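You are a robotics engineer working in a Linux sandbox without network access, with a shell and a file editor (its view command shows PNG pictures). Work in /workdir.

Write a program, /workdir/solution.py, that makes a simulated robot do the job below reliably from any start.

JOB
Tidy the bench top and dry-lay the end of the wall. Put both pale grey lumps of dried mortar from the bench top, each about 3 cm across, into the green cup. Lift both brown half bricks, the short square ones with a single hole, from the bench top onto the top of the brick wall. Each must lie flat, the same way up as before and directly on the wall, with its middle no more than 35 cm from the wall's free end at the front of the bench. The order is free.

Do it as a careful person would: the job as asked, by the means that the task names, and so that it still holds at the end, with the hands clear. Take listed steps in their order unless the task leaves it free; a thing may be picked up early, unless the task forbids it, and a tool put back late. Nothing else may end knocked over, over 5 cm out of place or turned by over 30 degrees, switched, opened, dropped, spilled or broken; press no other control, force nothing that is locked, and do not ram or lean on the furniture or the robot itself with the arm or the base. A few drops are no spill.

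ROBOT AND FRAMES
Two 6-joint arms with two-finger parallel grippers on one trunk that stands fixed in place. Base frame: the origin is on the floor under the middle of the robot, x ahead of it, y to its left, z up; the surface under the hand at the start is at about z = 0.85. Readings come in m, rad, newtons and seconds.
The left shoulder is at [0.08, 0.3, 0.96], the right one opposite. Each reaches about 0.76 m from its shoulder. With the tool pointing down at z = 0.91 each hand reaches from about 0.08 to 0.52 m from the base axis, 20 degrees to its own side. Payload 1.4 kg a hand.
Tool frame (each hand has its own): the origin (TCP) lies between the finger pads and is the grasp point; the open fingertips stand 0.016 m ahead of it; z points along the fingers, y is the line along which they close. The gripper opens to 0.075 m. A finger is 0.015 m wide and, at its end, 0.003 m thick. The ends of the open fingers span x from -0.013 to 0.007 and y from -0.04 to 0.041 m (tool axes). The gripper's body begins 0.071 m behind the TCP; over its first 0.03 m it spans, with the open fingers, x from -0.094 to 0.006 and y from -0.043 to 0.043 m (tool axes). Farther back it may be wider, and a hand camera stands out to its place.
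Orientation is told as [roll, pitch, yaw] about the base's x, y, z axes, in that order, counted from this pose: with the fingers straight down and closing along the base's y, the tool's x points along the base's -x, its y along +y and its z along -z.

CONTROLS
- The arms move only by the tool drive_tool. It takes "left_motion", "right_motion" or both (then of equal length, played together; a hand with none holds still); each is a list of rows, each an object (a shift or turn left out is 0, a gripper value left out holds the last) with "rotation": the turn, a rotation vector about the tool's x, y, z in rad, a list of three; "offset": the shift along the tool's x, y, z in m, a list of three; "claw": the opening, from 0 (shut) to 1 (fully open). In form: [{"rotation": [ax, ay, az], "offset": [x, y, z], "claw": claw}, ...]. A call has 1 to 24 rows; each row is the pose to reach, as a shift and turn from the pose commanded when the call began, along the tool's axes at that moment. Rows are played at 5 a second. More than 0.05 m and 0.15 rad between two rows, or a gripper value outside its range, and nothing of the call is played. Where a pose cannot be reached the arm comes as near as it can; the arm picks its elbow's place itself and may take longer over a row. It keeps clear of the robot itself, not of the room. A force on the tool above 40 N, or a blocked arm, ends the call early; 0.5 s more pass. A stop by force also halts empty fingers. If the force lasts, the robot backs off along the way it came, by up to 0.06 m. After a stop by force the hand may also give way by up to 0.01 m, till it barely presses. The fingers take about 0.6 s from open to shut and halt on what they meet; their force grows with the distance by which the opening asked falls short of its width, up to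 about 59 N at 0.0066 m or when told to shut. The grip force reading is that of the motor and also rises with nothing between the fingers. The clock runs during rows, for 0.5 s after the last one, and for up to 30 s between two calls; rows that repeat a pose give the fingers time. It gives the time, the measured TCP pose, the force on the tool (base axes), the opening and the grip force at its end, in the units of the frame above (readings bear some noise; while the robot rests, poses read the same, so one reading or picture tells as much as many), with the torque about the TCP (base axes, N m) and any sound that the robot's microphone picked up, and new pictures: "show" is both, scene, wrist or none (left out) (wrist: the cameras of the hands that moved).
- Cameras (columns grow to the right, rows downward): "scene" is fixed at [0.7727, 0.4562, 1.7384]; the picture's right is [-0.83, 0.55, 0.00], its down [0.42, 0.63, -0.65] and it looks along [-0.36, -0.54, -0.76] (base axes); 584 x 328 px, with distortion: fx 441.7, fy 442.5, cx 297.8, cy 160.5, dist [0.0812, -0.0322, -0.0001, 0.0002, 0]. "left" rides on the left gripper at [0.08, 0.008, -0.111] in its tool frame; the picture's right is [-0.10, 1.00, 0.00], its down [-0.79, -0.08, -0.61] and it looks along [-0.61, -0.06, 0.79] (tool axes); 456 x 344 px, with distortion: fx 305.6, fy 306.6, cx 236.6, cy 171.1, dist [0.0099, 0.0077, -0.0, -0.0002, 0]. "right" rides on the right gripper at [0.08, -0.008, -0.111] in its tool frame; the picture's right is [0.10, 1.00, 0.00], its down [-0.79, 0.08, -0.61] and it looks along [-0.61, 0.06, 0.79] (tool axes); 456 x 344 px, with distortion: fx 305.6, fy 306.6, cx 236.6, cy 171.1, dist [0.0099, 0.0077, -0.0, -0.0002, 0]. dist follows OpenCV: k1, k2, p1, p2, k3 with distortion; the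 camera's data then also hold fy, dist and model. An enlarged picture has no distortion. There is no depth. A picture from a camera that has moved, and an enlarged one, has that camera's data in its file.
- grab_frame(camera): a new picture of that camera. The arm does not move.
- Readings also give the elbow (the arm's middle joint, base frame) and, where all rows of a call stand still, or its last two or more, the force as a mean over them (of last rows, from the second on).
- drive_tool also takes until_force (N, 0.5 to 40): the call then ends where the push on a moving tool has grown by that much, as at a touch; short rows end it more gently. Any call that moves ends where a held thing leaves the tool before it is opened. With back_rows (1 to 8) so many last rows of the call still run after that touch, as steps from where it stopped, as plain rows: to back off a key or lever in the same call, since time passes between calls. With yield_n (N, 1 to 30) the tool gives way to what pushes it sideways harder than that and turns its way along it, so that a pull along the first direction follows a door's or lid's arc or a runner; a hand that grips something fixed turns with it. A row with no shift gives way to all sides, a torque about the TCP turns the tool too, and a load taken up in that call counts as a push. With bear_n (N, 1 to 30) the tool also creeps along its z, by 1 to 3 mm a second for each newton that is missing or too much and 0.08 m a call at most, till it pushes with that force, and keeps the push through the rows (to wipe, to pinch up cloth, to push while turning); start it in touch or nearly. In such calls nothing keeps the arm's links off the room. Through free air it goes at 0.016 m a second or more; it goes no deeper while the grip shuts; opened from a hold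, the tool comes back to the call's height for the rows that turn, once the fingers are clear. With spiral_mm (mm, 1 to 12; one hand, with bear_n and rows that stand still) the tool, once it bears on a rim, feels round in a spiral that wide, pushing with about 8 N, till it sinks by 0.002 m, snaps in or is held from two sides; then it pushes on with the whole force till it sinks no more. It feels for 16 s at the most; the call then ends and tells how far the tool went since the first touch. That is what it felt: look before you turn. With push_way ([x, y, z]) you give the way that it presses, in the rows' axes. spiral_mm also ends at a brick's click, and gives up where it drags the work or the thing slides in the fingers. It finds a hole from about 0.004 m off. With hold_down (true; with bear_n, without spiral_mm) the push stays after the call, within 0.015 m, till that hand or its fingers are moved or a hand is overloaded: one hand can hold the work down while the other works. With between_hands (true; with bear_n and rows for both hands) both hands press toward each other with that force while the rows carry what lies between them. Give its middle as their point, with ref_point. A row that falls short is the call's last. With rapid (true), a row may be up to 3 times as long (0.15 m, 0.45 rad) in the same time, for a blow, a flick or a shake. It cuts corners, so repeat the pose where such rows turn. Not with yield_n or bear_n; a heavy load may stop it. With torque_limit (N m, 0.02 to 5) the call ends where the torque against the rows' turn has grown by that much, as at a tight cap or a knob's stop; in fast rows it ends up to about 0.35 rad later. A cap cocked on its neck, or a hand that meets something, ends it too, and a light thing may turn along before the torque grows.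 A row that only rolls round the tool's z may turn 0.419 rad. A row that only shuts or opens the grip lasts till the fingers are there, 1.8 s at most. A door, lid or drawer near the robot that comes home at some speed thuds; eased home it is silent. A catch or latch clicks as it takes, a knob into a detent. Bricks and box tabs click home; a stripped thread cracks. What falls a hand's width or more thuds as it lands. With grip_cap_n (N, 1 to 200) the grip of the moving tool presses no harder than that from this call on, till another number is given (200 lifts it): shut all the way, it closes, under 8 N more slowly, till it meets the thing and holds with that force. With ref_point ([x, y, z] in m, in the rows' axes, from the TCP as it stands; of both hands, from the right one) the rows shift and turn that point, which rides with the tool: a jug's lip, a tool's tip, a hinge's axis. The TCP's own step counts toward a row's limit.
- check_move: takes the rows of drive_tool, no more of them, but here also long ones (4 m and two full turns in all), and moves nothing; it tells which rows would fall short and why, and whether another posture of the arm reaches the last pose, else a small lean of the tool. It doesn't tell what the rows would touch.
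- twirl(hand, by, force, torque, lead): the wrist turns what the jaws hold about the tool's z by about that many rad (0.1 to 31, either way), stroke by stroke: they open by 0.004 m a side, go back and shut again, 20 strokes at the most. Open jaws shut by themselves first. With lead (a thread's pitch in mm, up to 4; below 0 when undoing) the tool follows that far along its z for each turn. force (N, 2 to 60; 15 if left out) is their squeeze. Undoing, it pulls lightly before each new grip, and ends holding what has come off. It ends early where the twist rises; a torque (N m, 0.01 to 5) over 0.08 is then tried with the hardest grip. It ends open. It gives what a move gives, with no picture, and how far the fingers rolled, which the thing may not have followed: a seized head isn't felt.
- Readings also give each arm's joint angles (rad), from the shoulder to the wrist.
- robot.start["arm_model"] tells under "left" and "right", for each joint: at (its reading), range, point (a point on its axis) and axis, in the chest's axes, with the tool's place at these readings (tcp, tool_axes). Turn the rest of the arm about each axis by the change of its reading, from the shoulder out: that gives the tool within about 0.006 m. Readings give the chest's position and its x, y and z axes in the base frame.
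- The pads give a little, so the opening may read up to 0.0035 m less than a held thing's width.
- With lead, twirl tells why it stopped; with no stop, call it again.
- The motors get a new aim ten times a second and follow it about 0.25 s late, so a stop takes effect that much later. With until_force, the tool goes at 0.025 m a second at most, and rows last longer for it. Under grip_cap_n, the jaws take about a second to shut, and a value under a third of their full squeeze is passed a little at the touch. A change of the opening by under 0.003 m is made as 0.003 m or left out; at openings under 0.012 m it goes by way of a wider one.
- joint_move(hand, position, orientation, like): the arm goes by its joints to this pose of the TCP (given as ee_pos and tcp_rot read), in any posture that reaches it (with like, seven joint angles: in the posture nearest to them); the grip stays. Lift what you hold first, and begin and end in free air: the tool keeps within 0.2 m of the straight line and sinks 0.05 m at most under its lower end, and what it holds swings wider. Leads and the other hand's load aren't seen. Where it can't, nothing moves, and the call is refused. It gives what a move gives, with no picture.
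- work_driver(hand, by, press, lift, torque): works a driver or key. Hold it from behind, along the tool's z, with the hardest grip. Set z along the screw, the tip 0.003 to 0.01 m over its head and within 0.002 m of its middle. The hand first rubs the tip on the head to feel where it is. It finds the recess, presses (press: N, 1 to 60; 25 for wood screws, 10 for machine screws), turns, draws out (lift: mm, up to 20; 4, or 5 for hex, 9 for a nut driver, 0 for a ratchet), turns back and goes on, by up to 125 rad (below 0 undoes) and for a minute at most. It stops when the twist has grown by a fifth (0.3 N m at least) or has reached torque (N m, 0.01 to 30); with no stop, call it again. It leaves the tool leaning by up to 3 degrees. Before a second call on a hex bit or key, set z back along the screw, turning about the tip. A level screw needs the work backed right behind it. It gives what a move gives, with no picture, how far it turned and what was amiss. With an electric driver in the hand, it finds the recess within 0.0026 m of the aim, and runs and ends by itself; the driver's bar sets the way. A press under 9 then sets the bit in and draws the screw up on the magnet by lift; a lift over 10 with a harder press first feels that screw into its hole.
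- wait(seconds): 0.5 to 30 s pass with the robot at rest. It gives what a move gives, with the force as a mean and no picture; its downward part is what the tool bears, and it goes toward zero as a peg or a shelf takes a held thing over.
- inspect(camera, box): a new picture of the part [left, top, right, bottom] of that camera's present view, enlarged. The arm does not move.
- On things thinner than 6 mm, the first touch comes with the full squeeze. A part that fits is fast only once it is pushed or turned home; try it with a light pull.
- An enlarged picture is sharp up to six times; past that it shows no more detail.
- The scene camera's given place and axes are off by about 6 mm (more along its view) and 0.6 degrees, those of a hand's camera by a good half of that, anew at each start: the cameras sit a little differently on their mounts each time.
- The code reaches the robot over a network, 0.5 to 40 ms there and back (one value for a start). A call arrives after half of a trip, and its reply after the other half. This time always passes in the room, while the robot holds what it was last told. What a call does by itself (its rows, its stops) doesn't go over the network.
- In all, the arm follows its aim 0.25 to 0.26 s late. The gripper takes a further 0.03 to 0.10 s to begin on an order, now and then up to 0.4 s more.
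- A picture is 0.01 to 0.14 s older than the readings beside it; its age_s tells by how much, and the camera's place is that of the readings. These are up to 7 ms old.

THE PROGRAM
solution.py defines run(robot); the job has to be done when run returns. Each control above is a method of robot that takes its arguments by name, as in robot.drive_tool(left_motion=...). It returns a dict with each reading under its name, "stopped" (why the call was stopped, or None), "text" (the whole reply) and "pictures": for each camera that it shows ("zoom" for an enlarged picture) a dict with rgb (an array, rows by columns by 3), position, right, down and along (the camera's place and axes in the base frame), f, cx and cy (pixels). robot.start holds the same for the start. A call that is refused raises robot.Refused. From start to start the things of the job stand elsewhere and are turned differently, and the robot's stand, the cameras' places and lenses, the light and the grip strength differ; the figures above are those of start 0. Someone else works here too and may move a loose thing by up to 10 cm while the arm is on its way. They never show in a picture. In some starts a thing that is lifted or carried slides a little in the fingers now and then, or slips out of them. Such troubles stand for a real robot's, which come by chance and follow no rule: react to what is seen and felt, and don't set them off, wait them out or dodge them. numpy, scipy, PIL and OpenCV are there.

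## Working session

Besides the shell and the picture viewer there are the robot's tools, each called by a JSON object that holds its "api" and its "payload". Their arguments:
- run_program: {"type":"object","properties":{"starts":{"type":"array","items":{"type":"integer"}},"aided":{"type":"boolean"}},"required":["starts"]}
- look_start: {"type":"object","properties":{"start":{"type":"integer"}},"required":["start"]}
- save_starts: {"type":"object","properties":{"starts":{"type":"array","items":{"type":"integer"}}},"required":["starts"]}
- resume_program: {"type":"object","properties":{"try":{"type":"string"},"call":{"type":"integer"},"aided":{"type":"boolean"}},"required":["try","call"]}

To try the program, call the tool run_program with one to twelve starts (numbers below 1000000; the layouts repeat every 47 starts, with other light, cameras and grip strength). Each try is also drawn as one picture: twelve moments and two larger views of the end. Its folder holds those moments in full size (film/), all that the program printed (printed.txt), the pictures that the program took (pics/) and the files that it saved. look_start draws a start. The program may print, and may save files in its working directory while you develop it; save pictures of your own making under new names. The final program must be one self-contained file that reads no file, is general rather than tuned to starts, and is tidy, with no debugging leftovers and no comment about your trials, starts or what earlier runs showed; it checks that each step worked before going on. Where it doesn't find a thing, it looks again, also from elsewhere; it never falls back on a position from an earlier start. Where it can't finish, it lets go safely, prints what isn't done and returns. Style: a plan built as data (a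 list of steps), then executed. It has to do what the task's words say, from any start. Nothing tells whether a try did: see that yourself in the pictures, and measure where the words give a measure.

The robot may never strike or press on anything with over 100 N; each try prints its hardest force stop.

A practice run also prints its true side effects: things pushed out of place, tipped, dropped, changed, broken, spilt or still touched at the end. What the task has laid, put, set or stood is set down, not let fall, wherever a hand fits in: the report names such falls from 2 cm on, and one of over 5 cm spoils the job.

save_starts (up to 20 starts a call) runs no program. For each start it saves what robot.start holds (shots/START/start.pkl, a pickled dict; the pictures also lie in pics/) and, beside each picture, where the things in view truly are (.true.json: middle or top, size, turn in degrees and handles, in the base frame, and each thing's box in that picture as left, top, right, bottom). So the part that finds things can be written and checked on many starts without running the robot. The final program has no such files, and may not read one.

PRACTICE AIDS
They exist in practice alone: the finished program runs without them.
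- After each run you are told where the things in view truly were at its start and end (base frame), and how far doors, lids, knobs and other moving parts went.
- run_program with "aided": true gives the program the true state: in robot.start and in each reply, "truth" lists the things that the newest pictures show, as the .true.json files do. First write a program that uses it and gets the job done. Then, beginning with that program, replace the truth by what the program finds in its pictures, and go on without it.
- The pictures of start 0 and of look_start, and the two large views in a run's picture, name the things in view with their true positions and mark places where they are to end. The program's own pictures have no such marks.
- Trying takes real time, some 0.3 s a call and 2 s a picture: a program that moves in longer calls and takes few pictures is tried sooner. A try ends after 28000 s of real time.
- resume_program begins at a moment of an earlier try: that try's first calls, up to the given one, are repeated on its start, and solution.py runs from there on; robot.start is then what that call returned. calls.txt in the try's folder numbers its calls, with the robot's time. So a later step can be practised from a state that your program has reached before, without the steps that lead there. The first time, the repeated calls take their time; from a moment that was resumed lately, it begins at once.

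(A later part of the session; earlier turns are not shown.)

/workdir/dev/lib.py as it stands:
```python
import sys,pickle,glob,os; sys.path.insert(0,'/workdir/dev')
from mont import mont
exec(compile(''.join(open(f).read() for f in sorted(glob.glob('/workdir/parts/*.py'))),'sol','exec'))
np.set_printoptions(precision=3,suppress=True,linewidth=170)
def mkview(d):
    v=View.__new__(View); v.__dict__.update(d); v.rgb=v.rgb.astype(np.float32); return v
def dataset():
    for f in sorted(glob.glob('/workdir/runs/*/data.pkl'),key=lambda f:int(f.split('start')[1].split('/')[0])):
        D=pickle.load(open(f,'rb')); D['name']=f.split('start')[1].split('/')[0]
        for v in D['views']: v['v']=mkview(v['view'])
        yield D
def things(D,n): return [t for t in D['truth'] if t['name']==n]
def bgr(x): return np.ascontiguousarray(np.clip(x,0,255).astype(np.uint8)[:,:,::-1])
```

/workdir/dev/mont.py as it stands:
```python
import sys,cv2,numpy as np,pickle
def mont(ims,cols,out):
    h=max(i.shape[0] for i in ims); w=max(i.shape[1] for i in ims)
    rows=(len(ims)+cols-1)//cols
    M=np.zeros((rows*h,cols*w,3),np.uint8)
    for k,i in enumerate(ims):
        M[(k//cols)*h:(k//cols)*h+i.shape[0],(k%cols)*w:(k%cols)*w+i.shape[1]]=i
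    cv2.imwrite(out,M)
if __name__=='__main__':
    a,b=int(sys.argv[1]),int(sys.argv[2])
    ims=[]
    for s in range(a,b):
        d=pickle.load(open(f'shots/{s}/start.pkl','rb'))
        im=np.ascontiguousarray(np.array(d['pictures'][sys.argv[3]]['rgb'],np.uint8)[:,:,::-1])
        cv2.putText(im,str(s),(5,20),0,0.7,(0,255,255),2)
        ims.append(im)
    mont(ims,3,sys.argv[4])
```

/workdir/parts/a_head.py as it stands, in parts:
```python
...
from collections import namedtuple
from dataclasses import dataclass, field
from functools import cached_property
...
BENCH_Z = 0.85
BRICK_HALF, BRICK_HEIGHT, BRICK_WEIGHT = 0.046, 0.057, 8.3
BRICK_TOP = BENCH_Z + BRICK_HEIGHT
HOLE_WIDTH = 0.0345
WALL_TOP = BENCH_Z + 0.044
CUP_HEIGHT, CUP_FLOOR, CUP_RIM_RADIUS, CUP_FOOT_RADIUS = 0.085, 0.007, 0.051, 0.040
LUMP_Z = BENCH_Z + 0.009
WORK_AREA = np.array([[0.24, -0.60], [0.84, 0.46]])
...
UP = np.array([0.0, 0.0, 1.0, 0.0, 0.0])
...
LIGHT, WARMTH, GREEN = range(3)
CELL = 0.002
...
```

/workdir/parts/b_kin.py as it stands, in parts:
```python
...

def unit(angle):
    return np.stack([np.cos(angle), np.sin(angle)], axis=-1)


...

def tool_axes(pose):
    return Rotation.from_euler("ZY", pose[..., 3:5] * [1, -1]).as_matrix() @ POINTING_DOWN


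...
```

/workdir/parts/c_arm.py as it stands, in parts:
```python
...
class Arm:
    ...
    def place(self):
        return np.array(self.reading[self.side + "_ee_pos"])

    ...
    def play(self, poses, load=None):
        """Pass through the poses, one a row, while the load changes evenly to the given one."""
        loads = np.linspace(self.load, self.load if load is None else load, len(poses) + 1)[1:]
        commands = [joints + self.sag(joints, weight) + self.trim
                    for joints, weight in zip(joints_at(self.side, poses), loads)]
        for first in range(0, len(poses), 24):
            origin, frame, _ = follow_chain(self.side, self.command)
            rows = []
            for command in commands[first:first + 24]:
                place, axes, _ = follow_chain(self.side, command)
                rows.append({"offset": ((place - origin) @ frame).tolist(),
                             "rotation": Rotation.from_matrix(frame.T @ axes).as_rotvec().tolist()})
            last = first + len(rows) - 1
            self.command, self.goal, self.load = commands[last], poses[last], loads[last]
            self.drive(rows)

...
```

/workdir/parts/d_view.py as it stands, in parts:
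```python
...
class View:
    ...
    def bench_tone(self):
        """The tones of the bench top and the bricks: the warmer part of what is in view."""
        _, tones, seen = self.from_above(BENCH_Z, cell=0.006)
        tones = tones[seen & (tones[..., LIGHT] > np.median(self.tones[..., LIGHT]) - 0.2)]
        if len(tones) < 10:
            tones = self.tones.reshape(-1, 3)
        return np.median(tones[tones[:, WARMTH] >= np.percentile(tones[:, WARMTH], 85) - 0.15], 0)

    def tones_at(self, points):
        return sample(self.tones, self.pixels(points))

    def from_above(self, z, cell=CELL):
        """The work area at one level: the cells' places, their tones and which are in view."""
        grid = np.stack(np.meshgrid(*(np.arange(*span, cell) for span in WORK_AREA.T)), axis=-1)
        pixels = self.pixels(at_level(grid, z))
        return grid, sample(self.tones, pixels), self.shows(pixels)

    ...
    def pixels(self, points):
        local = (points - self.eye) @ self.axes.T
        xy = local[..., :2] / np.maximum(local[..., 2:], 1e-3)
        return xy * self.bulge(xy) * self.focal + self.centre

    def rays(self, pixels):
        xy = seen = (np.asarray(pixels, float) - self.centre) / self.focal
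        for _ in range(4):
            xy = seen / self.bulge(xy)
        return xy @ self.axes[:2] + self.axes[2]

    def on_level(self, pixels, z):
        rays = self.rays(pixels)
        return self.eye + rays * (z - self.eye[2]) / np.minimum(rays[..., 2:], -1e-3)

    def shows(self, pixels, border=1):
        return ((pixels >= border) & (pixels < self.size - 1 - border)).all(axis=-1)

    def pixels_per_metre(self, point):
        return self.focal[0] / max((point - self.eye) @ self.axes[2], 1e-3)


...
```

View /workdir/dev/m.png

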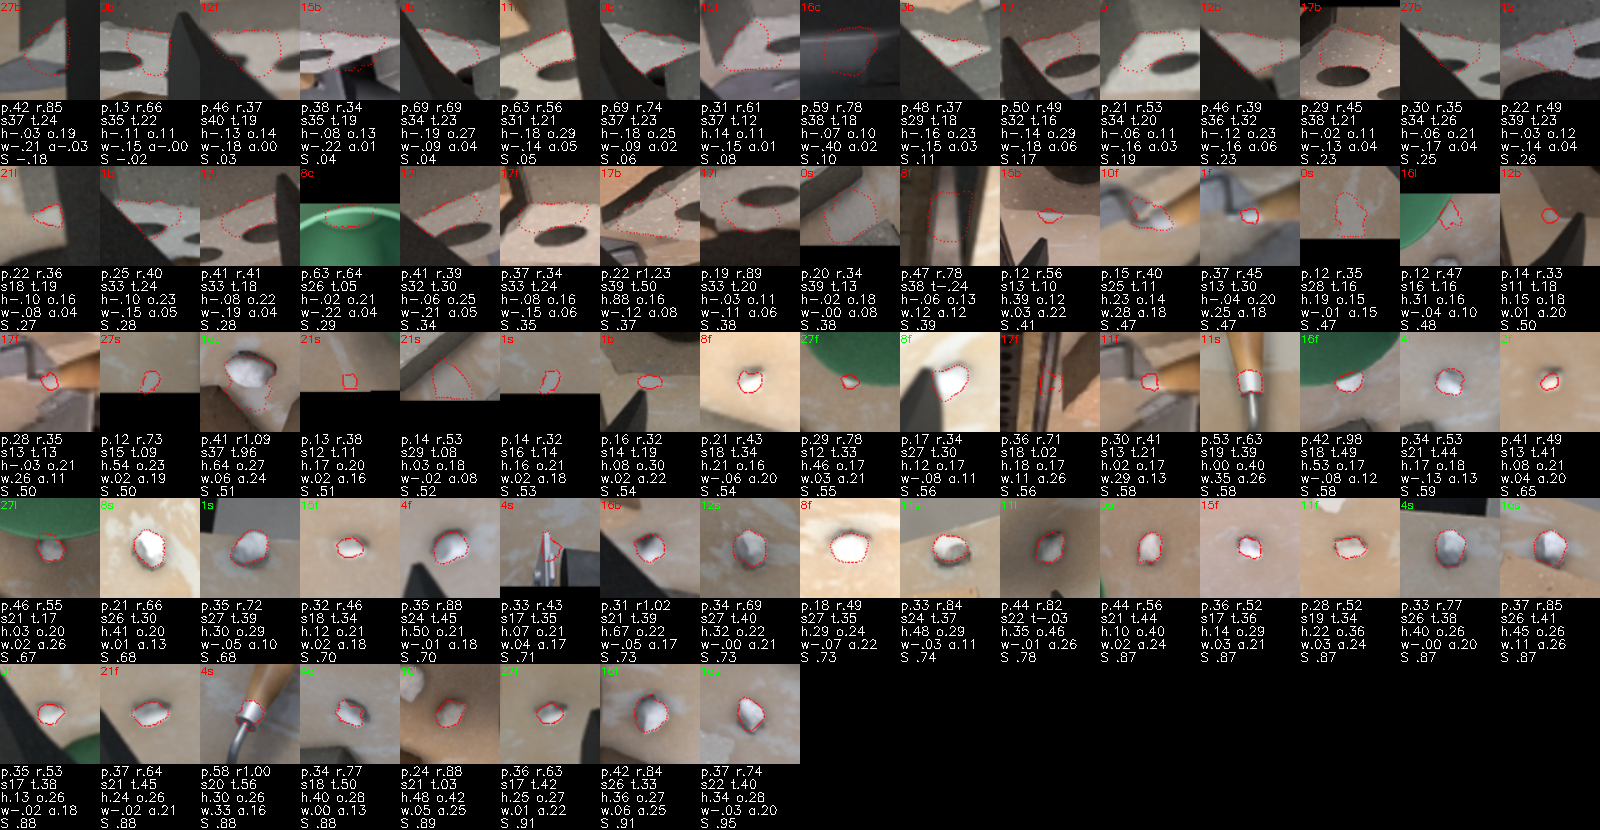

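```bash
cd /workdir && cat > parts/e_find.py <<'EOF'
# ---------------------------------------------------------------- finding things

def peaks(grid, response, floor, apart, most=40):
    """The places of a map's local maxima, the strongest first."""
    found = (response > floor) & (response == maximum_filter(response, int(apart / CELL)))
    return grid[found][np.argsort(-response[found])][:most]


def shifted(image, offset):
    """The map's values at that offset (m) from each cell."""
    warp = np.c_[np.eye(2), -np.asarray(offset) / CELL]
    return cv2.warpAffine(np.float32(image), warp, image.shape[::-1],
                          borderMode=cv2.BORDER_REPLICATE)


def find_pits(view, z):
    """Dark spots the size of a brick's hole, with a lighter face all round them."""
    grid, tones, seen = view.from_above(z)
    light = np.where(seen, tones[..., LIGHT], 0).astype(np.float32)
    face = cv2.GaussianBlur(light, (0, 0), 1.0)
    ring = np.sort([shifted(face, 0.027 * way) for way in AROUND[::3]], axis=0)
    depth = ring[2] - cv2.GaussianBlur(light, (0, 0), 0.007 / CELL)
    return at_level(peaks(grid, depth * seen, 0.3, 0.06), z)


def brown_share(view, pit):
    """How much of the face round the pit is as warm in colour as a brick."""
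    face = view.tones_at(pit + at_level(0.032 * AROUND, 0))
    return np.mean(face[:, WARMTH] > view.bench_tone[WARMTH] - 0.1)


def measure_hole(view, pit):
    """A round hole's middle at the pit's level, and its apparent size against the true one."""
    middle, radii = pit[:2], np.arange(0.008, 0.029, 0.0004)
    for _ in range(2):
        spokes = at_level(middle + AROUND[:, None] * radii[:, None], pit[2])
        rise = np.gradient(np.exp(view.tones_at(spokes)[..., LIGHT]), axis=1)
        weight = np.clip(rise - 0.6 * rise.max(axis=1, keepdims=True), 1e-9, None)
        edge = middle + AROUND * (weight @ radii / weight.sum(axis=1))[:, None]
        keep = np.ones(len(edge), bool)
        for slack in (0.15, 0.1, 0.06):
            centre, sizes, angle = cv2.fitEllipse(np.float32(1000 * (edge[keep] - pit[:2])))
            if not 10 < min(sizes) <= max(sizes) < 100:
                return None
            middle = pit[:2] + np.array(centre) / 1000
            radius = unit(np.radians([angle, angle + 90])) * np.array(sizes)[:, None] / 2000
            keep = abs(length((edge - middle) @ np.linalg.inv(radius)) - 1) < slack
            if keep.mean() < 0.75:
                return None
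    across = unit(bearing(middle - view.eye[:2]) + np.pi / 2)
    scale = 2 * length(radius @ across) / HOLE_WIDTH
    is_round = 0.78 < scale < 1.25 and max(sizes) < 1.4 * min(sizes)
    return (np.r_[middle, pit[2]], scale) if is_round else None


def brick_outline(view, hole):
    """The yaw at which a half brick's edges fit best round the hole, and how clear they are."""
    angles = np.radians(np.arange(360))
    out, along = (at_level(unit(angles + turn), 0)[:, None] for turn in (0, np.pi / 2))
    edges = hole + BRICK_HALF * out + along * np.linspace(-0.04, 0.04, 24)[:, None]

    def contrast(points):
        step = view.tones_at(points - 0.002 * out) - view.tones_at(points + 0.002 * out)
        step = np.clip(step, -0.3, 0.3) * view.shows(view.pixels(points), 4)[..., None]
        return length(step.mean(axis=1))

    facing = out[:, 0] @ (view.eye - hole) > BRICK_HALF
    score = contrast(edges) + 0.5 * facing * contrast(edges - [0, 0, BRICK_HEIGHT])
    score = sum(np.roll(score.reshape(4, 90).sum(axis=0), turn) for turn in range(-2, 3)) / 5
    return angles[score.argmax()], score.max() - np.median(score)


def find_bricks(view, z, by_size=False):
    """The half bricks whose tops are near the level: brown, square, with a lone round hole.

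    With by_size, a hole's apparent size tells its distance, which suits a near camera.
    """
    holes = list(filter(None, (measure_hole(view, pit) for pit in find_pits(view, z))))
    bricks = []
    for hole, scale in holes:
        is_lone = sum(length(other - hole) < 0.072 for other, _ in holes) == 1
        if is_lone and brown_share(view, hole) > 0.6 and in_work_area(hole, 0.055):
            hole = view.eye + (hole - view.eye) / (scale if by_size else 1)
            yaw, clarity = brick_outline(view, hole)
            if clarity > 0.15:
                bricks.append(half_brick(hole, yaw))
    return bricks


def find_blocks(view):
    """The grey blocks, which are only in the way: a piece for each pair of holes."""
    pits = [pit for pit in find_pits(view, BRICK_TOP) if brown_share(view, pit) < 0.25
            and np.median(view.tones_at(pit + at_level(0.03 * AROUND, 0))[:, LIGHT])
            > view.bench_tone[LIGHT] - 0.9]
    blocks = []
    for a, b in combinations(pits, 2):
        if 0.044 < length(a - b) < 0.068:
            crust = 0.0 if measure_hole(view, a) or measure_hole(view, b) else 0.009
            blocks.append(Thing((a + b) / 2 + [0, 0, 2 * crust], bearing(b - a),
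                                (0.07 + crust, BRICK_HALF + crust)))
    return blocks


def find_wall(view):
    """The wall, from its top: a lit, warm band, a brick wide, that stops short at the front."""
    def lit_brick(tones):
        return tones[..., LIGHT] + 1.5 * np.minimum(tones[..., WARMTH], view.bench_tone[WARMTH])

    grid, tones, seen = view.from_above(WALL_TOP)
    image, borders = lit_brick(tones), []
    for side, (along, cells) in product((-1, 1), ((0.14, 140), (0.025, 20))):
        step = shifted(image, (0, -0.007 * side)) - shifted(image, (0, 0.007 * side))
        step = cv2.blur(np.clip(step, -0.3, 0.3) * seen, (cells, 1))
        borders.append(shifted(step, (along, side * BRICK_HALF)))
    across = cv2.blur(image, (1, 36))
    beyond = np.max([shifted(across, (-gap, 0)) for gap in (0.005, 0.015, 0.025, 0.035)], axis=0)
    borders.append(np.minimum(shifted(across, (0.005, 0)) - beyond, 0.3) * seen)
    warm = cv2.blur(tones[..., WARMTH], (140, 36)) > view.bench_tone[WARMTH] - 0.15
    score = (np.min(borders, axis=0) + 0.1 * np.mean(borders, axis=0)) * shifted(warm, (0.14, 0))
    DEBUG.append(np.sort(score[score == maximum_filter(score, 15)])[::-1][:2])  # DEV
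    ends = peaks(grid, score, 0.15, 0.03, most=1)
    if not len(ends):
        return None
    sides = [(x, side * BRICK_HALF, 0, -side) for side in (-1, 1) for x in np.linspace(0, 0.33, 60)]
    outline, inward = np.hsplit(np.array(sides + [(0, y, 1, 0) for y in np.linspace(-0.04, 0.04)]), 2)
    inward = np.multiply.outer([0.001, 0.003, 0.006], inward)

    def misfit(guess):
        inner, outer = (view.tones_at(at_level(guess[:2] + points @ frame(guess[2]), WALL_TOP))
                        for points in (outline + inward, outline - inward))
        return -np.tanh(2 * (lit_brick(inner) - lit_brick(outer))).mean()

    simplex = np.r_[ends[0], 0] + np.vstack([np.zeros(3), np.diag([0.003, 0.003, 0.02])])
    fit = minimize(misfit, simplex[0], method="Nelder-Mead", options={"initial_simplex": simplex}).x
    return Wall(np.r_[fit[:2], WALL_TOP], fit[2])


def find_cup(view, by_size=False):
    """The green cup, from a cone fitted to its outline."""
    green = (view.tones[..., GREEN] > view.bench_tone[GREEN] + 0.17).astype(np.uint8)
    green = cv2.morphologyEx(green, cv2.MORPH_OPEN, np.ones((5, 5), np.uint8))
    blobs, _ = cv2.findContours(green, cv2.RETR_EXTERNAL, cv2.CHAIN_APPROX_NONE)
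    levels = np.linspace(-CUP_HEIGHT, 0, 30)
    radii = np.linspace(CUP_FOOT_RADIUS, CUP_RIM_RADIUS, 30)
    upright = np.array([BENCH_Z + CUP_HEIGHT, 0, 0])
    trust = np.array([0.4, 0.04, 0.04]) * (1 if by_size else 100)

    def gaps(guess, rays):
        tilt = Rotation.from_rotvec([*guess[3:], 0]).as_matrix()
        eye, ways = (view.eye - guess[:3]) @ tilt, rays @ tilt
        hits = eye[:2] + (ways[:, :2] / ways[:, 2:])[:, None] * (levels - eye[2])[:, None]
        return np.r_[(length(hits) - radii).min(axis=1), trust * (guess[2:] - upright)]

    for blob in sorted(blobs, key=cv2.contourArea, reverse=True)[:3]:
        first = view.on_level(blob[:, 0].mean(axis=0), BENCH_Z + CUP_HEIGHT / 2)
        area = cv2.contourArea(blob) / view.pixels_per_metre(first)**2
        hull = cv2.convexHull(blob)
        edge = np.array([pixel for pixel in blob[::2, 0].astype(float)
                         if cv2.pointPolygonTest(hull, pixel, True) < 2 and view.shows(pixel, 3)])
        if 0.003 < area < 0.03 and in_work_area(first) and len(edge) > 20:
            fit = least_squares(gaps, np.r_[first[:2], upright], args=[view.rays(edge)],
                                loss="soft_l1", f_scale=0.001, x_scale=[1, 1, 1, 10, 10])
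            DEBUG.append((fit.x, np.median(abs(fit.fun)), np.median(fit.fun), area))  # DEV
            if np.median(abs(fit.fun)) < 0.004:
                return Thing(fit.x[:3], radius=CUP_RIM_RADIUS)
    return None


def best_loop(gain):
    """For each spoke the index of its radius on the closed, smooth loop with the most gain."""
    spokes, count = gain.shape
    jump = -0.004 * np.subtract.outer(np.arange(count), np.arange(count))**2
    total, came_from = np.zeros(count), []
    for row in np.tile(gain, (3, 1)):
        came_from.append((total + jump).argmax(axis=1))
        total = (total + jump).max(axis=1) + row
    path = [total.argmax()]
    for sources in came_from[:0:-1]:
        path.append(sources[path[-1]])
    return np.array(path[::-1][spokes:2 * spokes])


def measure_lump(view, point):
    """Outline the pale spot at the point; gives its middle and how like a lump it is.

    Unlike a stain, a lump has a sharp outline, a lit top and a shaded foot.
    """
    sight = (point - view.eye) / length(point - view.eye)
    across = np.cross(sight, UP[:3]) / length(sight[:2])
    plane = np.array([across, np.cross(across, sight)])
    radii, shift, bench = np.arange(0, 0.032, 0.0007), np.zeros(2), view.bench_tone
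    for _ in range(3):
        tones = view.tones_at(point + (shift + AROUND[:, None] * radii[:, None]) @ plane) - bench
        step = np.roll(tones, -2, axis=1) - np.roll(tones, 2, axis=1)
        edge = np.minimum(abs(step[..., LIGHT]), 0.25) + 1.5 * np.clip(step[..., WARMTH], -0.05, 0.2)
        grey = np.clip(-0.2 - tones[..., WARMTH], -0.1, 0.02)
        loop = best_loop(edge + 0.3 * np.cumsum(grey, axis=1) - 9 * (abs(radii - 0.0145) > 0.0095))
        outline = shift + AROUND * radii[loop, None]
        moments = cv2.moments(np.float32(1000 * outline))
        shift = np.array([moments["m10"], moments["m01"]]) / moments["m00"] / 1000
    depth = loop[:, None] - np.arange(len(radii))
    inside, ring = tones[(depth > 1) & (radii > 0.002)], tones[(depth < -5) & (depth > -12)]
    top = np.percentile(inside[:, LIGHT], 90)
    darkest = np.where(abs(depth - 1) <= 3, tones[..., LIGHT], np.inf).min(axis=1)
    foot = np.median(darkest[AROUND[:, 1] < -0.5])
    size = 2 * np.sqrt(moments["m00"] / np.pi) / 1000
    signs = {"in view": 9.0 * view.shows(view.pixels(point + outline @ plane)).all(),
             "size": min((size - 0.006) / 0.011, (0.044 - size) / 0.014),
             "sharp": np.percentile(edge[depth == 0], 25) / 0.3,
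             "bright": (top + 0.5) / 0.6,
             "paler than its ground": (top - np.percentile(ring[:, LIGHT], 75)) / 0.28,
             "greyer than its ground": (np.median(ring, 0) - np.median(inside, 0))[WARMTH] / 0.13,
             "relief": (top - foot) / 0.6,
             "shaded foot": (np.median(ring[:, LIGHT]) - foot + 0.2) / 0.35,
             "not on a wooden handle": (0.33 - np.percentile(ring[:, WARMTH], 92)) / 0.2}
    DEBUG.append((point, signs))  # DEV
    return view.on_level(view.pixels(point + shift @ plane), point[2]), min(signs.values())


def find_lumps(view, z=LUMP_Z, near=None):
    """The lumps, the likeliest first; less is asked of one that is expected near a point."""
    grid, tones, seen = view.from_above(z)
    warmth = tones[..., WARMTH] - view.bench_tone[WARMTH]
    pale = cv2.GaussianBlur(tones[..., LIGHT] - np.clip(warmth, -0.3, 0), (0, 0), 0.005 / CELL)
    ring = np.sort([shifted(pale, 0.03 * way) for way in AROUND[::4]], axis=0)
    grey = cv2.GaussianBlur(warmth, (0, 0), 0.003 / CELL) < -0.15
    spots = at_level(peaks(grid, (pale - ring[8]) * seen * grey, 0.12, 0.04), z)
    lumps = []
    for middle, likeness in sorted((measure_lump(view, spot) for spot in spots), key=lambda m: -m[1]):
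        needed = 0.4 if near is not None and apart(middle, near) < 0.015 else 0.56
        if likeness > needed and all(apart(middle, lump.place) > 0.018 for lump in lumps):
            lumps.append(Thing(middle, radius=LUMP_RADIUS, above=LUMP_Z - BENCH_Z))
    return lumps


DEBUG = []  # DEV
EOF
cat > parts/b_shapes.py <<'EOF'
# ---------------------------------------------------------------- shapes

def unit(angle):
    return np.stack([np.cos(angle), np.sin(angle)], axis=-1)


def frame(angle):
    return unit(angle + np.array([0, np.pi / 2]))


def bearing(vector):
    return np.arctan2(vector[1], vector[0])


def length(vectors):
    return np.linalg.norm(vectors, axis=-1)


def apart(a, b):
    """The distance as seen from above."""
    return length(a[..., :2] - b[..., :2])


def at_level(xy, z):
    return np.concatenate([xy, np.full_like(xy[..., :1], z)], axis=-1)


def in_work_area(point, border=0.0):
    return bool(((WORK_AREA[0] + border < point[:2]) & (point[:2] < WORK_AREA[1] - border)).all())


def past_corner(a, b):
    """The signed distance from a corner, given those from its two faces."""
    return np.hypot(np.maximum(a, 0), np.maximum(b, 0)) + np.minimum(np.maximum(a, b), 0)


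AROUND = unit(np.linspace(0, 2 * np.pi, 48, endpoint=False))


@dataclass(frozen=True, eq=False)
class Thing:
    """An upright, rounded box; its top is at its place, or that much above it."""
    place: np.ndarray
    yaw: float = 0.0
    half: tuple = (0.0, 0.0)
    radius: float = 0.0
    above: float = 0.0

    def side_gap(self, points):
        beyond = abs((points[..., :2] - self.place[:2]) @ frame(self.yaw).T) - self.half
        return past_corner(beyond[..., 0], beyond[..., 1]) - self.radius

    def gap(self, points):
        return past_corner(self.side_gap(points), points[..., 2] - self.place[2] - self.above)


def half_brick(hole, yaw):
    return Thing(hole, yaw, (BRICK_HALF, BRICK_HALF))


@dataclass(frozen=True, eq=False)
class Wall:
    """The middle of the wall top's free end, and the way that the wall runs from there."""
    end: np.ndarray
    heading: float

    def point(self, along, aside=0.0, up=0.0):
        return self.end + np.r_[[along, aside] @ frame(self.heading), up]

    def locate(self, point):
        """How far along the wall the point is, and how far towards the bench."""
        return frame(self.heading) @ (point[:2] - self.end[:2])

    def obstacles(self):
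        """The wall itself, and all that is behind it."""
        return [Thing(self.point(0.5), self.heading, (0.5, BRICK_HALF)),
                Thing(self.point(0.3, -0.2, 1.0), self.heading, (0.8, 0.11))]

    def carries(self, brick):
        """Whether the brick lies on the wall's end as it should."""
        along, aside = self.locate(brick.place)
        askew = (brick.yaw - self.heading + np.pi / 4) % (np.pi / 2) - np.pi / 4
        return (0.03 < along < LAYING_SPAN - 0.02 and abs(aside) < 0.02 and abs(askew) < 0.35
                and abs(brick.place[2] - WALL_TOP - BRICK_HEIGHT) < 0.018)


EOF
git mv 2>/dev/null; mv parts/b_kin.py parts/bb_kin.py
python3 - <<'EOF'
s=open('/workdir/parts/bb_kin.py').read()
a=s.index('def unit'); b=s.index('def tool_axes')
s=s[:a]+s[b:]
open('/workdir/parts/bb_kin.py','w').write(s)
s=open('/workdir/parts/a_head.py').read()
s=s.replace('LUMP_Z = BENCH_Z + 0.009','LUMP_Z, LUMP_RADIUS = BENCH_Z + 0.009, 0.017').replace('WALL_TOP = BENCH_Z + 0.044','WALL_TOP, LAYING_SPAN = BENCH_Z + 0.044, 0.35').replace('dataclass, field','dataclass, replace').replace('0.007, 0.051, 0.040','0.007, 0.0505, 0.0395')
open('/workdir/parts/a_head.py','w').write(s)
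s=open('/workdir/parts/c_arm.py').read()
s=s.replace('origin, frame, _','origin, start_axes, _').replace('@ frame)','@ start_axes)').replace('frame.T @','start_axes.T @')
open('/workdir/parts/c_arm.py','w').write(s)
s=open('/workdir/parts/e_find.py').read()
s=s.replace('floor, apart, most','floor, spacing, most').replace('int(apart / CELL)','int(spacing / CELL)')
open('/workdir/parts/e_find.py','w').write(s)
EOF
mv parts/a_head.py parts/1_head.py; mv parts/b_shapes.py parts/2_shapes.py; mv parts/bb_kin.py parts/3_kin.py; mv parts/c_arm.py parts/4_arm.py; mv parts/d_view.py parts/5_view.py; mv parts/e_find.py parts/6_find.py
cat > dev/t1.py <<'EOF'
exec(open('/workdir/dev/lib.py').read())
import time
mm=lambda x:(np.array(x)*1e3).round().astype(int)
for D in dataset():
    v=D['views'][0]['v']; t0=time.time()
    w=things(D,'brick wall top'); c=np.array(w[0]['top'][:2]) if w else np.array([0.5,-0.391])
    W=find_wall(v); off=W.end[:2]-c+[0.19,0]; o=f"{D['name']:>3} wall {mm(off)} {np.degrees(W.heading):.1f} B"
    def err(p,n):
        T=things(D,n); t=min(T,key=lambda t:length(p[:2]-t['centre'][:2])); return p[:2]-t['centre'][:2],t
    for b in find_bricks(v,BRICK_TOP):
        if W.locate(b.place)[1]<0.07: continue
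        e,t=err(b.place,'half brick'); o+=f" {mm(e-off)}{(np.degrees(b.yaw)-t['yaw']+45)%90-45:.0f}"
    o+=" up "+str([mm(W.locate(b.place)) for b in find_bricks(v,WALL_TOP+BRICK_HEIGHT) if W.locate(b.place)[1]<0.07])
    o+=f" C {mm(err(find_cup(v).place,'mixing cup')[0]-off)} L"
    for l in find_lumps(v):
        if W.locate(l.place)[1]>0.1: o+=f" {mm(err(l.place,'mortar dropping')[0]-off)}"
    o+=" blk "+' '.join(str(mm(b.place)//10) for b in find_blocks(v))
    print(o,f"t{time.time()-t0:.1f}")
    o='      wrist'
    for V in D['views']:
        v=V['v']
        if V['tag']=='brick':
            B=sorted(find_bricks(v,BRICK_TOP,True),key=lambda b:apart(b.place,V['target']))
            o+=f" B{mm(B[0].place-np.r_[V['target'][:2],BRICK_TOP])}{(np.degrees(B[0].yaw)-V['yaw']+45)%90-45:.0f}" if B else ' B none'
        if V['tag']=='cup':
            C=find_cup(v,True); o+=f" C{mm(C.place-np.r_[V['target'][:2],0.935])} {np.degrees(DEBUG[-1][0][3:]).round()}" if C else ' C none'
        if V['tag']=='lump':
            B=sorted(find_lumps(v),key=lambda b:apart(b.place,V['target'])); o+=f" L{mm((B[0].place-V['target'])[:2])}" if B else ' L none'
    print(o)
EOF
python3 dev/t1.py
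```

```text
  0 wall [-9 -2] -0.3 B [3 0]0 [ 2 -1]-1 up [array([142,  64]), array([245,  64])] C [3 0] L [1 2] [4 3] blk [70  0 90] [70 -5 90] t0.6
      wrist L[ 11 -18] C[ 87 -31  -1] [-0. -5.] L[ 6 -4] B[-3 -3  4]2 B[-3 -2  3]1
  1 wall [ -1 -10] 0.1 B [0 3]0 [0 2]-1 up [array([169,  29]), array([271,  30])] C [-3  6] L [1 4] [0 3] blk [62 -1 90] [62  5 90] [61 25 92] [61 31 92] t0.6
      wrist L[ -1 -18] C[ 1 -4  3] [-3. -4.] L[  1 -15] B[-1 -3 -2]-5 B[ 3 -5 -1]-2
  2 wall [-11  15] -0.2 B [-1 -2]0 [ 0 -2]0 up [array([165,  28]), array([268,  28])] C [-5  1] L [ 0 -1] [-2 -1] blk  t0.5
      wrist L[-1 -4] C[-2  1  5] [-1.  0.] L[-3  0] B[-10  52   0]0 B[0 2 1]-2
  3 wall [ 13 -11] -0.3 B [-2  1]0 [-2  1]-1 up [array([99, 53]), array([203,  53])] C [-1  0] L [-2  1] [-2  1] blk [67  4 90] [68 -1 90] [68 30 92] [68 24 92] [ 31 -40  92] t0.7
      wrist L[  8 -26] C[4 0 4] [ 1. -6.] L[11 -6] B[-1 -4  0]-3 B[ 1 -3  0]0
  4 wall [24 13] -0.5 B [-1 -4]1 [-4 -3]0 up [array([171,  26]), array([273,  27])] C [-4 -6] L [ 0 -6] [ 0 -5] [281  22] blk [62  6 90] [63  1 90] [61 32 92] [62 26 92] t0.6
      wrist L[-1 -5] C[-1  2 -1] [ 1. -2.] L[-3 -2] B[4 1 3]-1 B[-1  8  2]-3
  8 wall [-9 -5] -0.2 B [ 1 -1]0 [0 0]-1 up [array([115,  62]), array([217,  62])] C [ 4 -2] L [1 1] [ 1 -1] blk [73 10 90] [73  4 90] [73 29 92] t0.6
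      wrist L[ 86 111] C[ 1  4 -5] [-0.  2.] L none B[3 3 5]-2 B none
 10 wall [30  3] -0.0 B [-10  -7]2 [-7 -4]2 up [] C [-19 -14] L [-11  -8] [-12 -10] blk [67 -4 90] [68 -9 90] t0.5
      wrist L[ -1 -13] C[ 0 -4  2] [-3. -2.] L[  1 -14] B[ 2 -2  3]3 B[3 1 3]3
 11 wall [4 8] -0.0 B [-2 -1]1 [-3 -2]0 up [array([153,  10]), array([255,  10])] C [-5 -2] L [-2 -4] [-3 -3] blk [61  0 90] [61  6 90] [60 26 92] [60 32 92] t0.6
      wrist L[ 1 -6] C[-4  3  5] [-0. -2.] L[ 0 -3] B[ 1  3 -7]-4 B[-5  0 -6]-4
 12 wall [21  7] 0.1 B [-6 -2]1 [-4 -1]1 up [array([146,  47]), array([249,  47])] C [-9 -4] L [-6 -2] [-4 -3] blk [72  2 90] [73 -3 90] [71 21 92] t0.6
      wrist L[-4  0] C[24 75 -6] [1. 1.] L[-8  2] B[0 5 3]-1 B[0 9 4]-2
 15 wall [-4 -3] -0.5 B [ 4 -1]-1 [ 3 -1]-1 up [array([250,   3]), array([147,   3])] C [6 0] L [ 6 -2] [4 0] blk [78 -1 90] [78  4 90] [78 25 92] [77 31 92] t0.6
      wrist L[  2 -12] C[ 0  0 10] [-2. -1.] L[  7 -13] B[ 0 -4 -4]-2 B[ 4 -5 -5]4
 16 wall [-16 -18] 0.4 B [2 5]0 [1 4]0 up [] C [-1  7] L [4 7] [-1  4] blk [59  4 90] [59 -1 90] t0.6
      wrist L[ 0 -7] C[-3  1  4] [-2. -2.] L[1 1] B[ 7 14  8]-3 B[ 5 19 10]3
 17 wall [14  1] 0.5 B [-5  0]1 [-7  0]1 up [] C [-13  -4] L [-5 -3] [-8 -3] blk [66  0 90] [66  5 90] [65 25 92] [64 31 92] t0.6
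      wrist L[-9  6] C[-7  2  2] [-0.  1.] L[-7  8] B[-5  0 -9]-4 B none
 21 wall [ 8 -1] -0.4 B [ 0 -1]-1 [-1 -1]0 up [array([135,  51]), array([238,  52])] C [ 0 -3] L [ 1 -1] [ 1 -1] blk [67  1 90] [67  7 90] t0.6
      wrist L[-1  5] C[-1  3  1] [-0.  0.] L[-2  6] B[ 2 12 18]-2 B[-1 20 19]4
 27 wall [-18   2] -0.4 B [9 4]-1 [7 2]-1 up [] C [3 9] L [12  4] [5 4] blk [66  1 90] [66  6 90] [65 27 92] t0.6
      wrist L[-7 -4] C[-7  0  5] [-3.  0.] L[-7 -4] B[ 0  2 -5]-6 B[ 0  1 -3]-4
```

```bash
cd /workdir && cat > dev/t5.py <<'EOF'
exec(open('/workdir/dev/lib.py').read())
import scipy; print(scipy.__version__, np.__version__, cv2.__version__, sys.version)
ims=[]
for D in dataset():
    if D['name'] not in ('8','17','21'): continue
    for V in D['views']:
        v=V['v']
        if V['tag'] in('brick','lump'):
            im=bgr(v.rgb); t=V['target']; 
            if V['tag']=='brick':
                t=np.r_[t[:2],BRICK_TOP]
                for p in find_pits(v,BRICK_TOP):
                    if apart(p,t)<0.04:
                        m=measure_hole(v,p); print(D['name'],p,m,brown_share(v,p),m and brick_outline(v,v.eye+(m[0]-v.eye)/m[1]),v.bench_tone)
            else:
                DEBUG.clear(); find_lumps(v); print(D['name'],v.bench_tone,[{k:round(float(x),2) for k,x in s.items()} for p,s in DEBUG if apart(p,t)<0.04])
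            cv2.circle(im,tuple(v.pixels(t).astype(int)),3,(0,0,255),-1); ims.append(im)
mont(ims,4,'/workdir/dev/m.png')
EOF
python3 dev/t5.py
```

```text
1.16.1 2.3.5 4.12.0 3.13.15 (main, Aug  5 2026, 12:25:43) [GCC 15.3.0]
8 [5.206 0.276 0.02 ] [{'in view': 0.0, 'size': 1.3, 'sharp': 0.92, 'bright': 0.92, 'paler than its ground': 0.46, 'greyer than its ground': 1.05, 'relief': 1.35, 'shaded foot': 2.2, 'not on a wooden handle': 2.0}]
8 [4.823 0.402 0.02 ] []
8 [ 0.562 -0.21   0.907] (array([ 0.565, -0.209,  0.907]), np.float64(1.0444182923587575)) 0.9583333333333334 (np.float64(0.4188790204786391), np.float64(0.377241432806477)) [4.867 0.403 0.023]
17 [ 4.845  0.39  -0.01 ] [{'in view': 9.0, 'size': 1.24, 'sharp': 1.59, 'bright': 1.2, 'paler than its ground': 1.18, 'greyer than its ground': 1.99, 'relief': 1.5, 'shaded foot': 1.92, 'not on a wooden handle': 1.81}]
17 [ 4.741  0.421 -0.01 ] [{'in view': 9.0, 'size': 1.51, 'sharp': 1.69, 'bright': 1.38, 'paler than its ground': 1.44, 'greyer than its ground': 1.97, 'relief': 1.23, 'shaded foot': 1.39, 'not on a wooden handle': 2.01}, {'in view': 9.0, 'size': 1.41, 'sharp': 0.61, 'bright': 1.37, 'paler than its ground': 0.38, 'greyer than its ground': 1.56, 'relief': 0.33, 'shaded foot': 0.63, 'not on a wooden handle': 2.02}]
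17 [ 0.574 -0.256  0.907] (array([ 0.572, -0.256,  0.907]), np.float64(0.9329462237793151)) 0.9166666666666666 (np.float64(1.1344640137963142), np.float64(0.2141845810227096)) [ 4.656  0.467 -0.013]
21 [5.02  0.271 0.017] [{'in view': 9.0, 'size': 1.22, 'sharp': 1.42, 'bright': 1.12, 'paler than its ground': 1.04, 'greyer than its ground': 1.94, 'relief': 0.98, 'shaded foot': 1.32, 'not on a wooden handle': 1.86}]
21 [4.975 0.184 0.016] [{'in view': 9.0, 'size': 1.28, 'sharp': 1.37, 'bright': 1.2, 'paler than its ground': 1.44, 'greyer than its ground': 1.9, 'relief': 1.25, 'shaded foot': 1.38, 'not on a wooden handle': 1.32}]
21 [ 0.55  -0.182  0.907] (array([ 0.55 , -0.18 ,  0.907]), np.float64(1.1660238317580502)) 1.0 (np.float64(0.5585053606381855), np.float64(0.26663964996696454)) [4.795 0.321 0.017]
21 [ 0.536 -0.014  0.907] (array([ 0.535, -0.013,  0.907]), np.float64(1.1907348105855464)) 1.0 (np.float64(0.22689280275926285), np.float64(0.35292697094846515)) [4.902 0.226 0.016]
```

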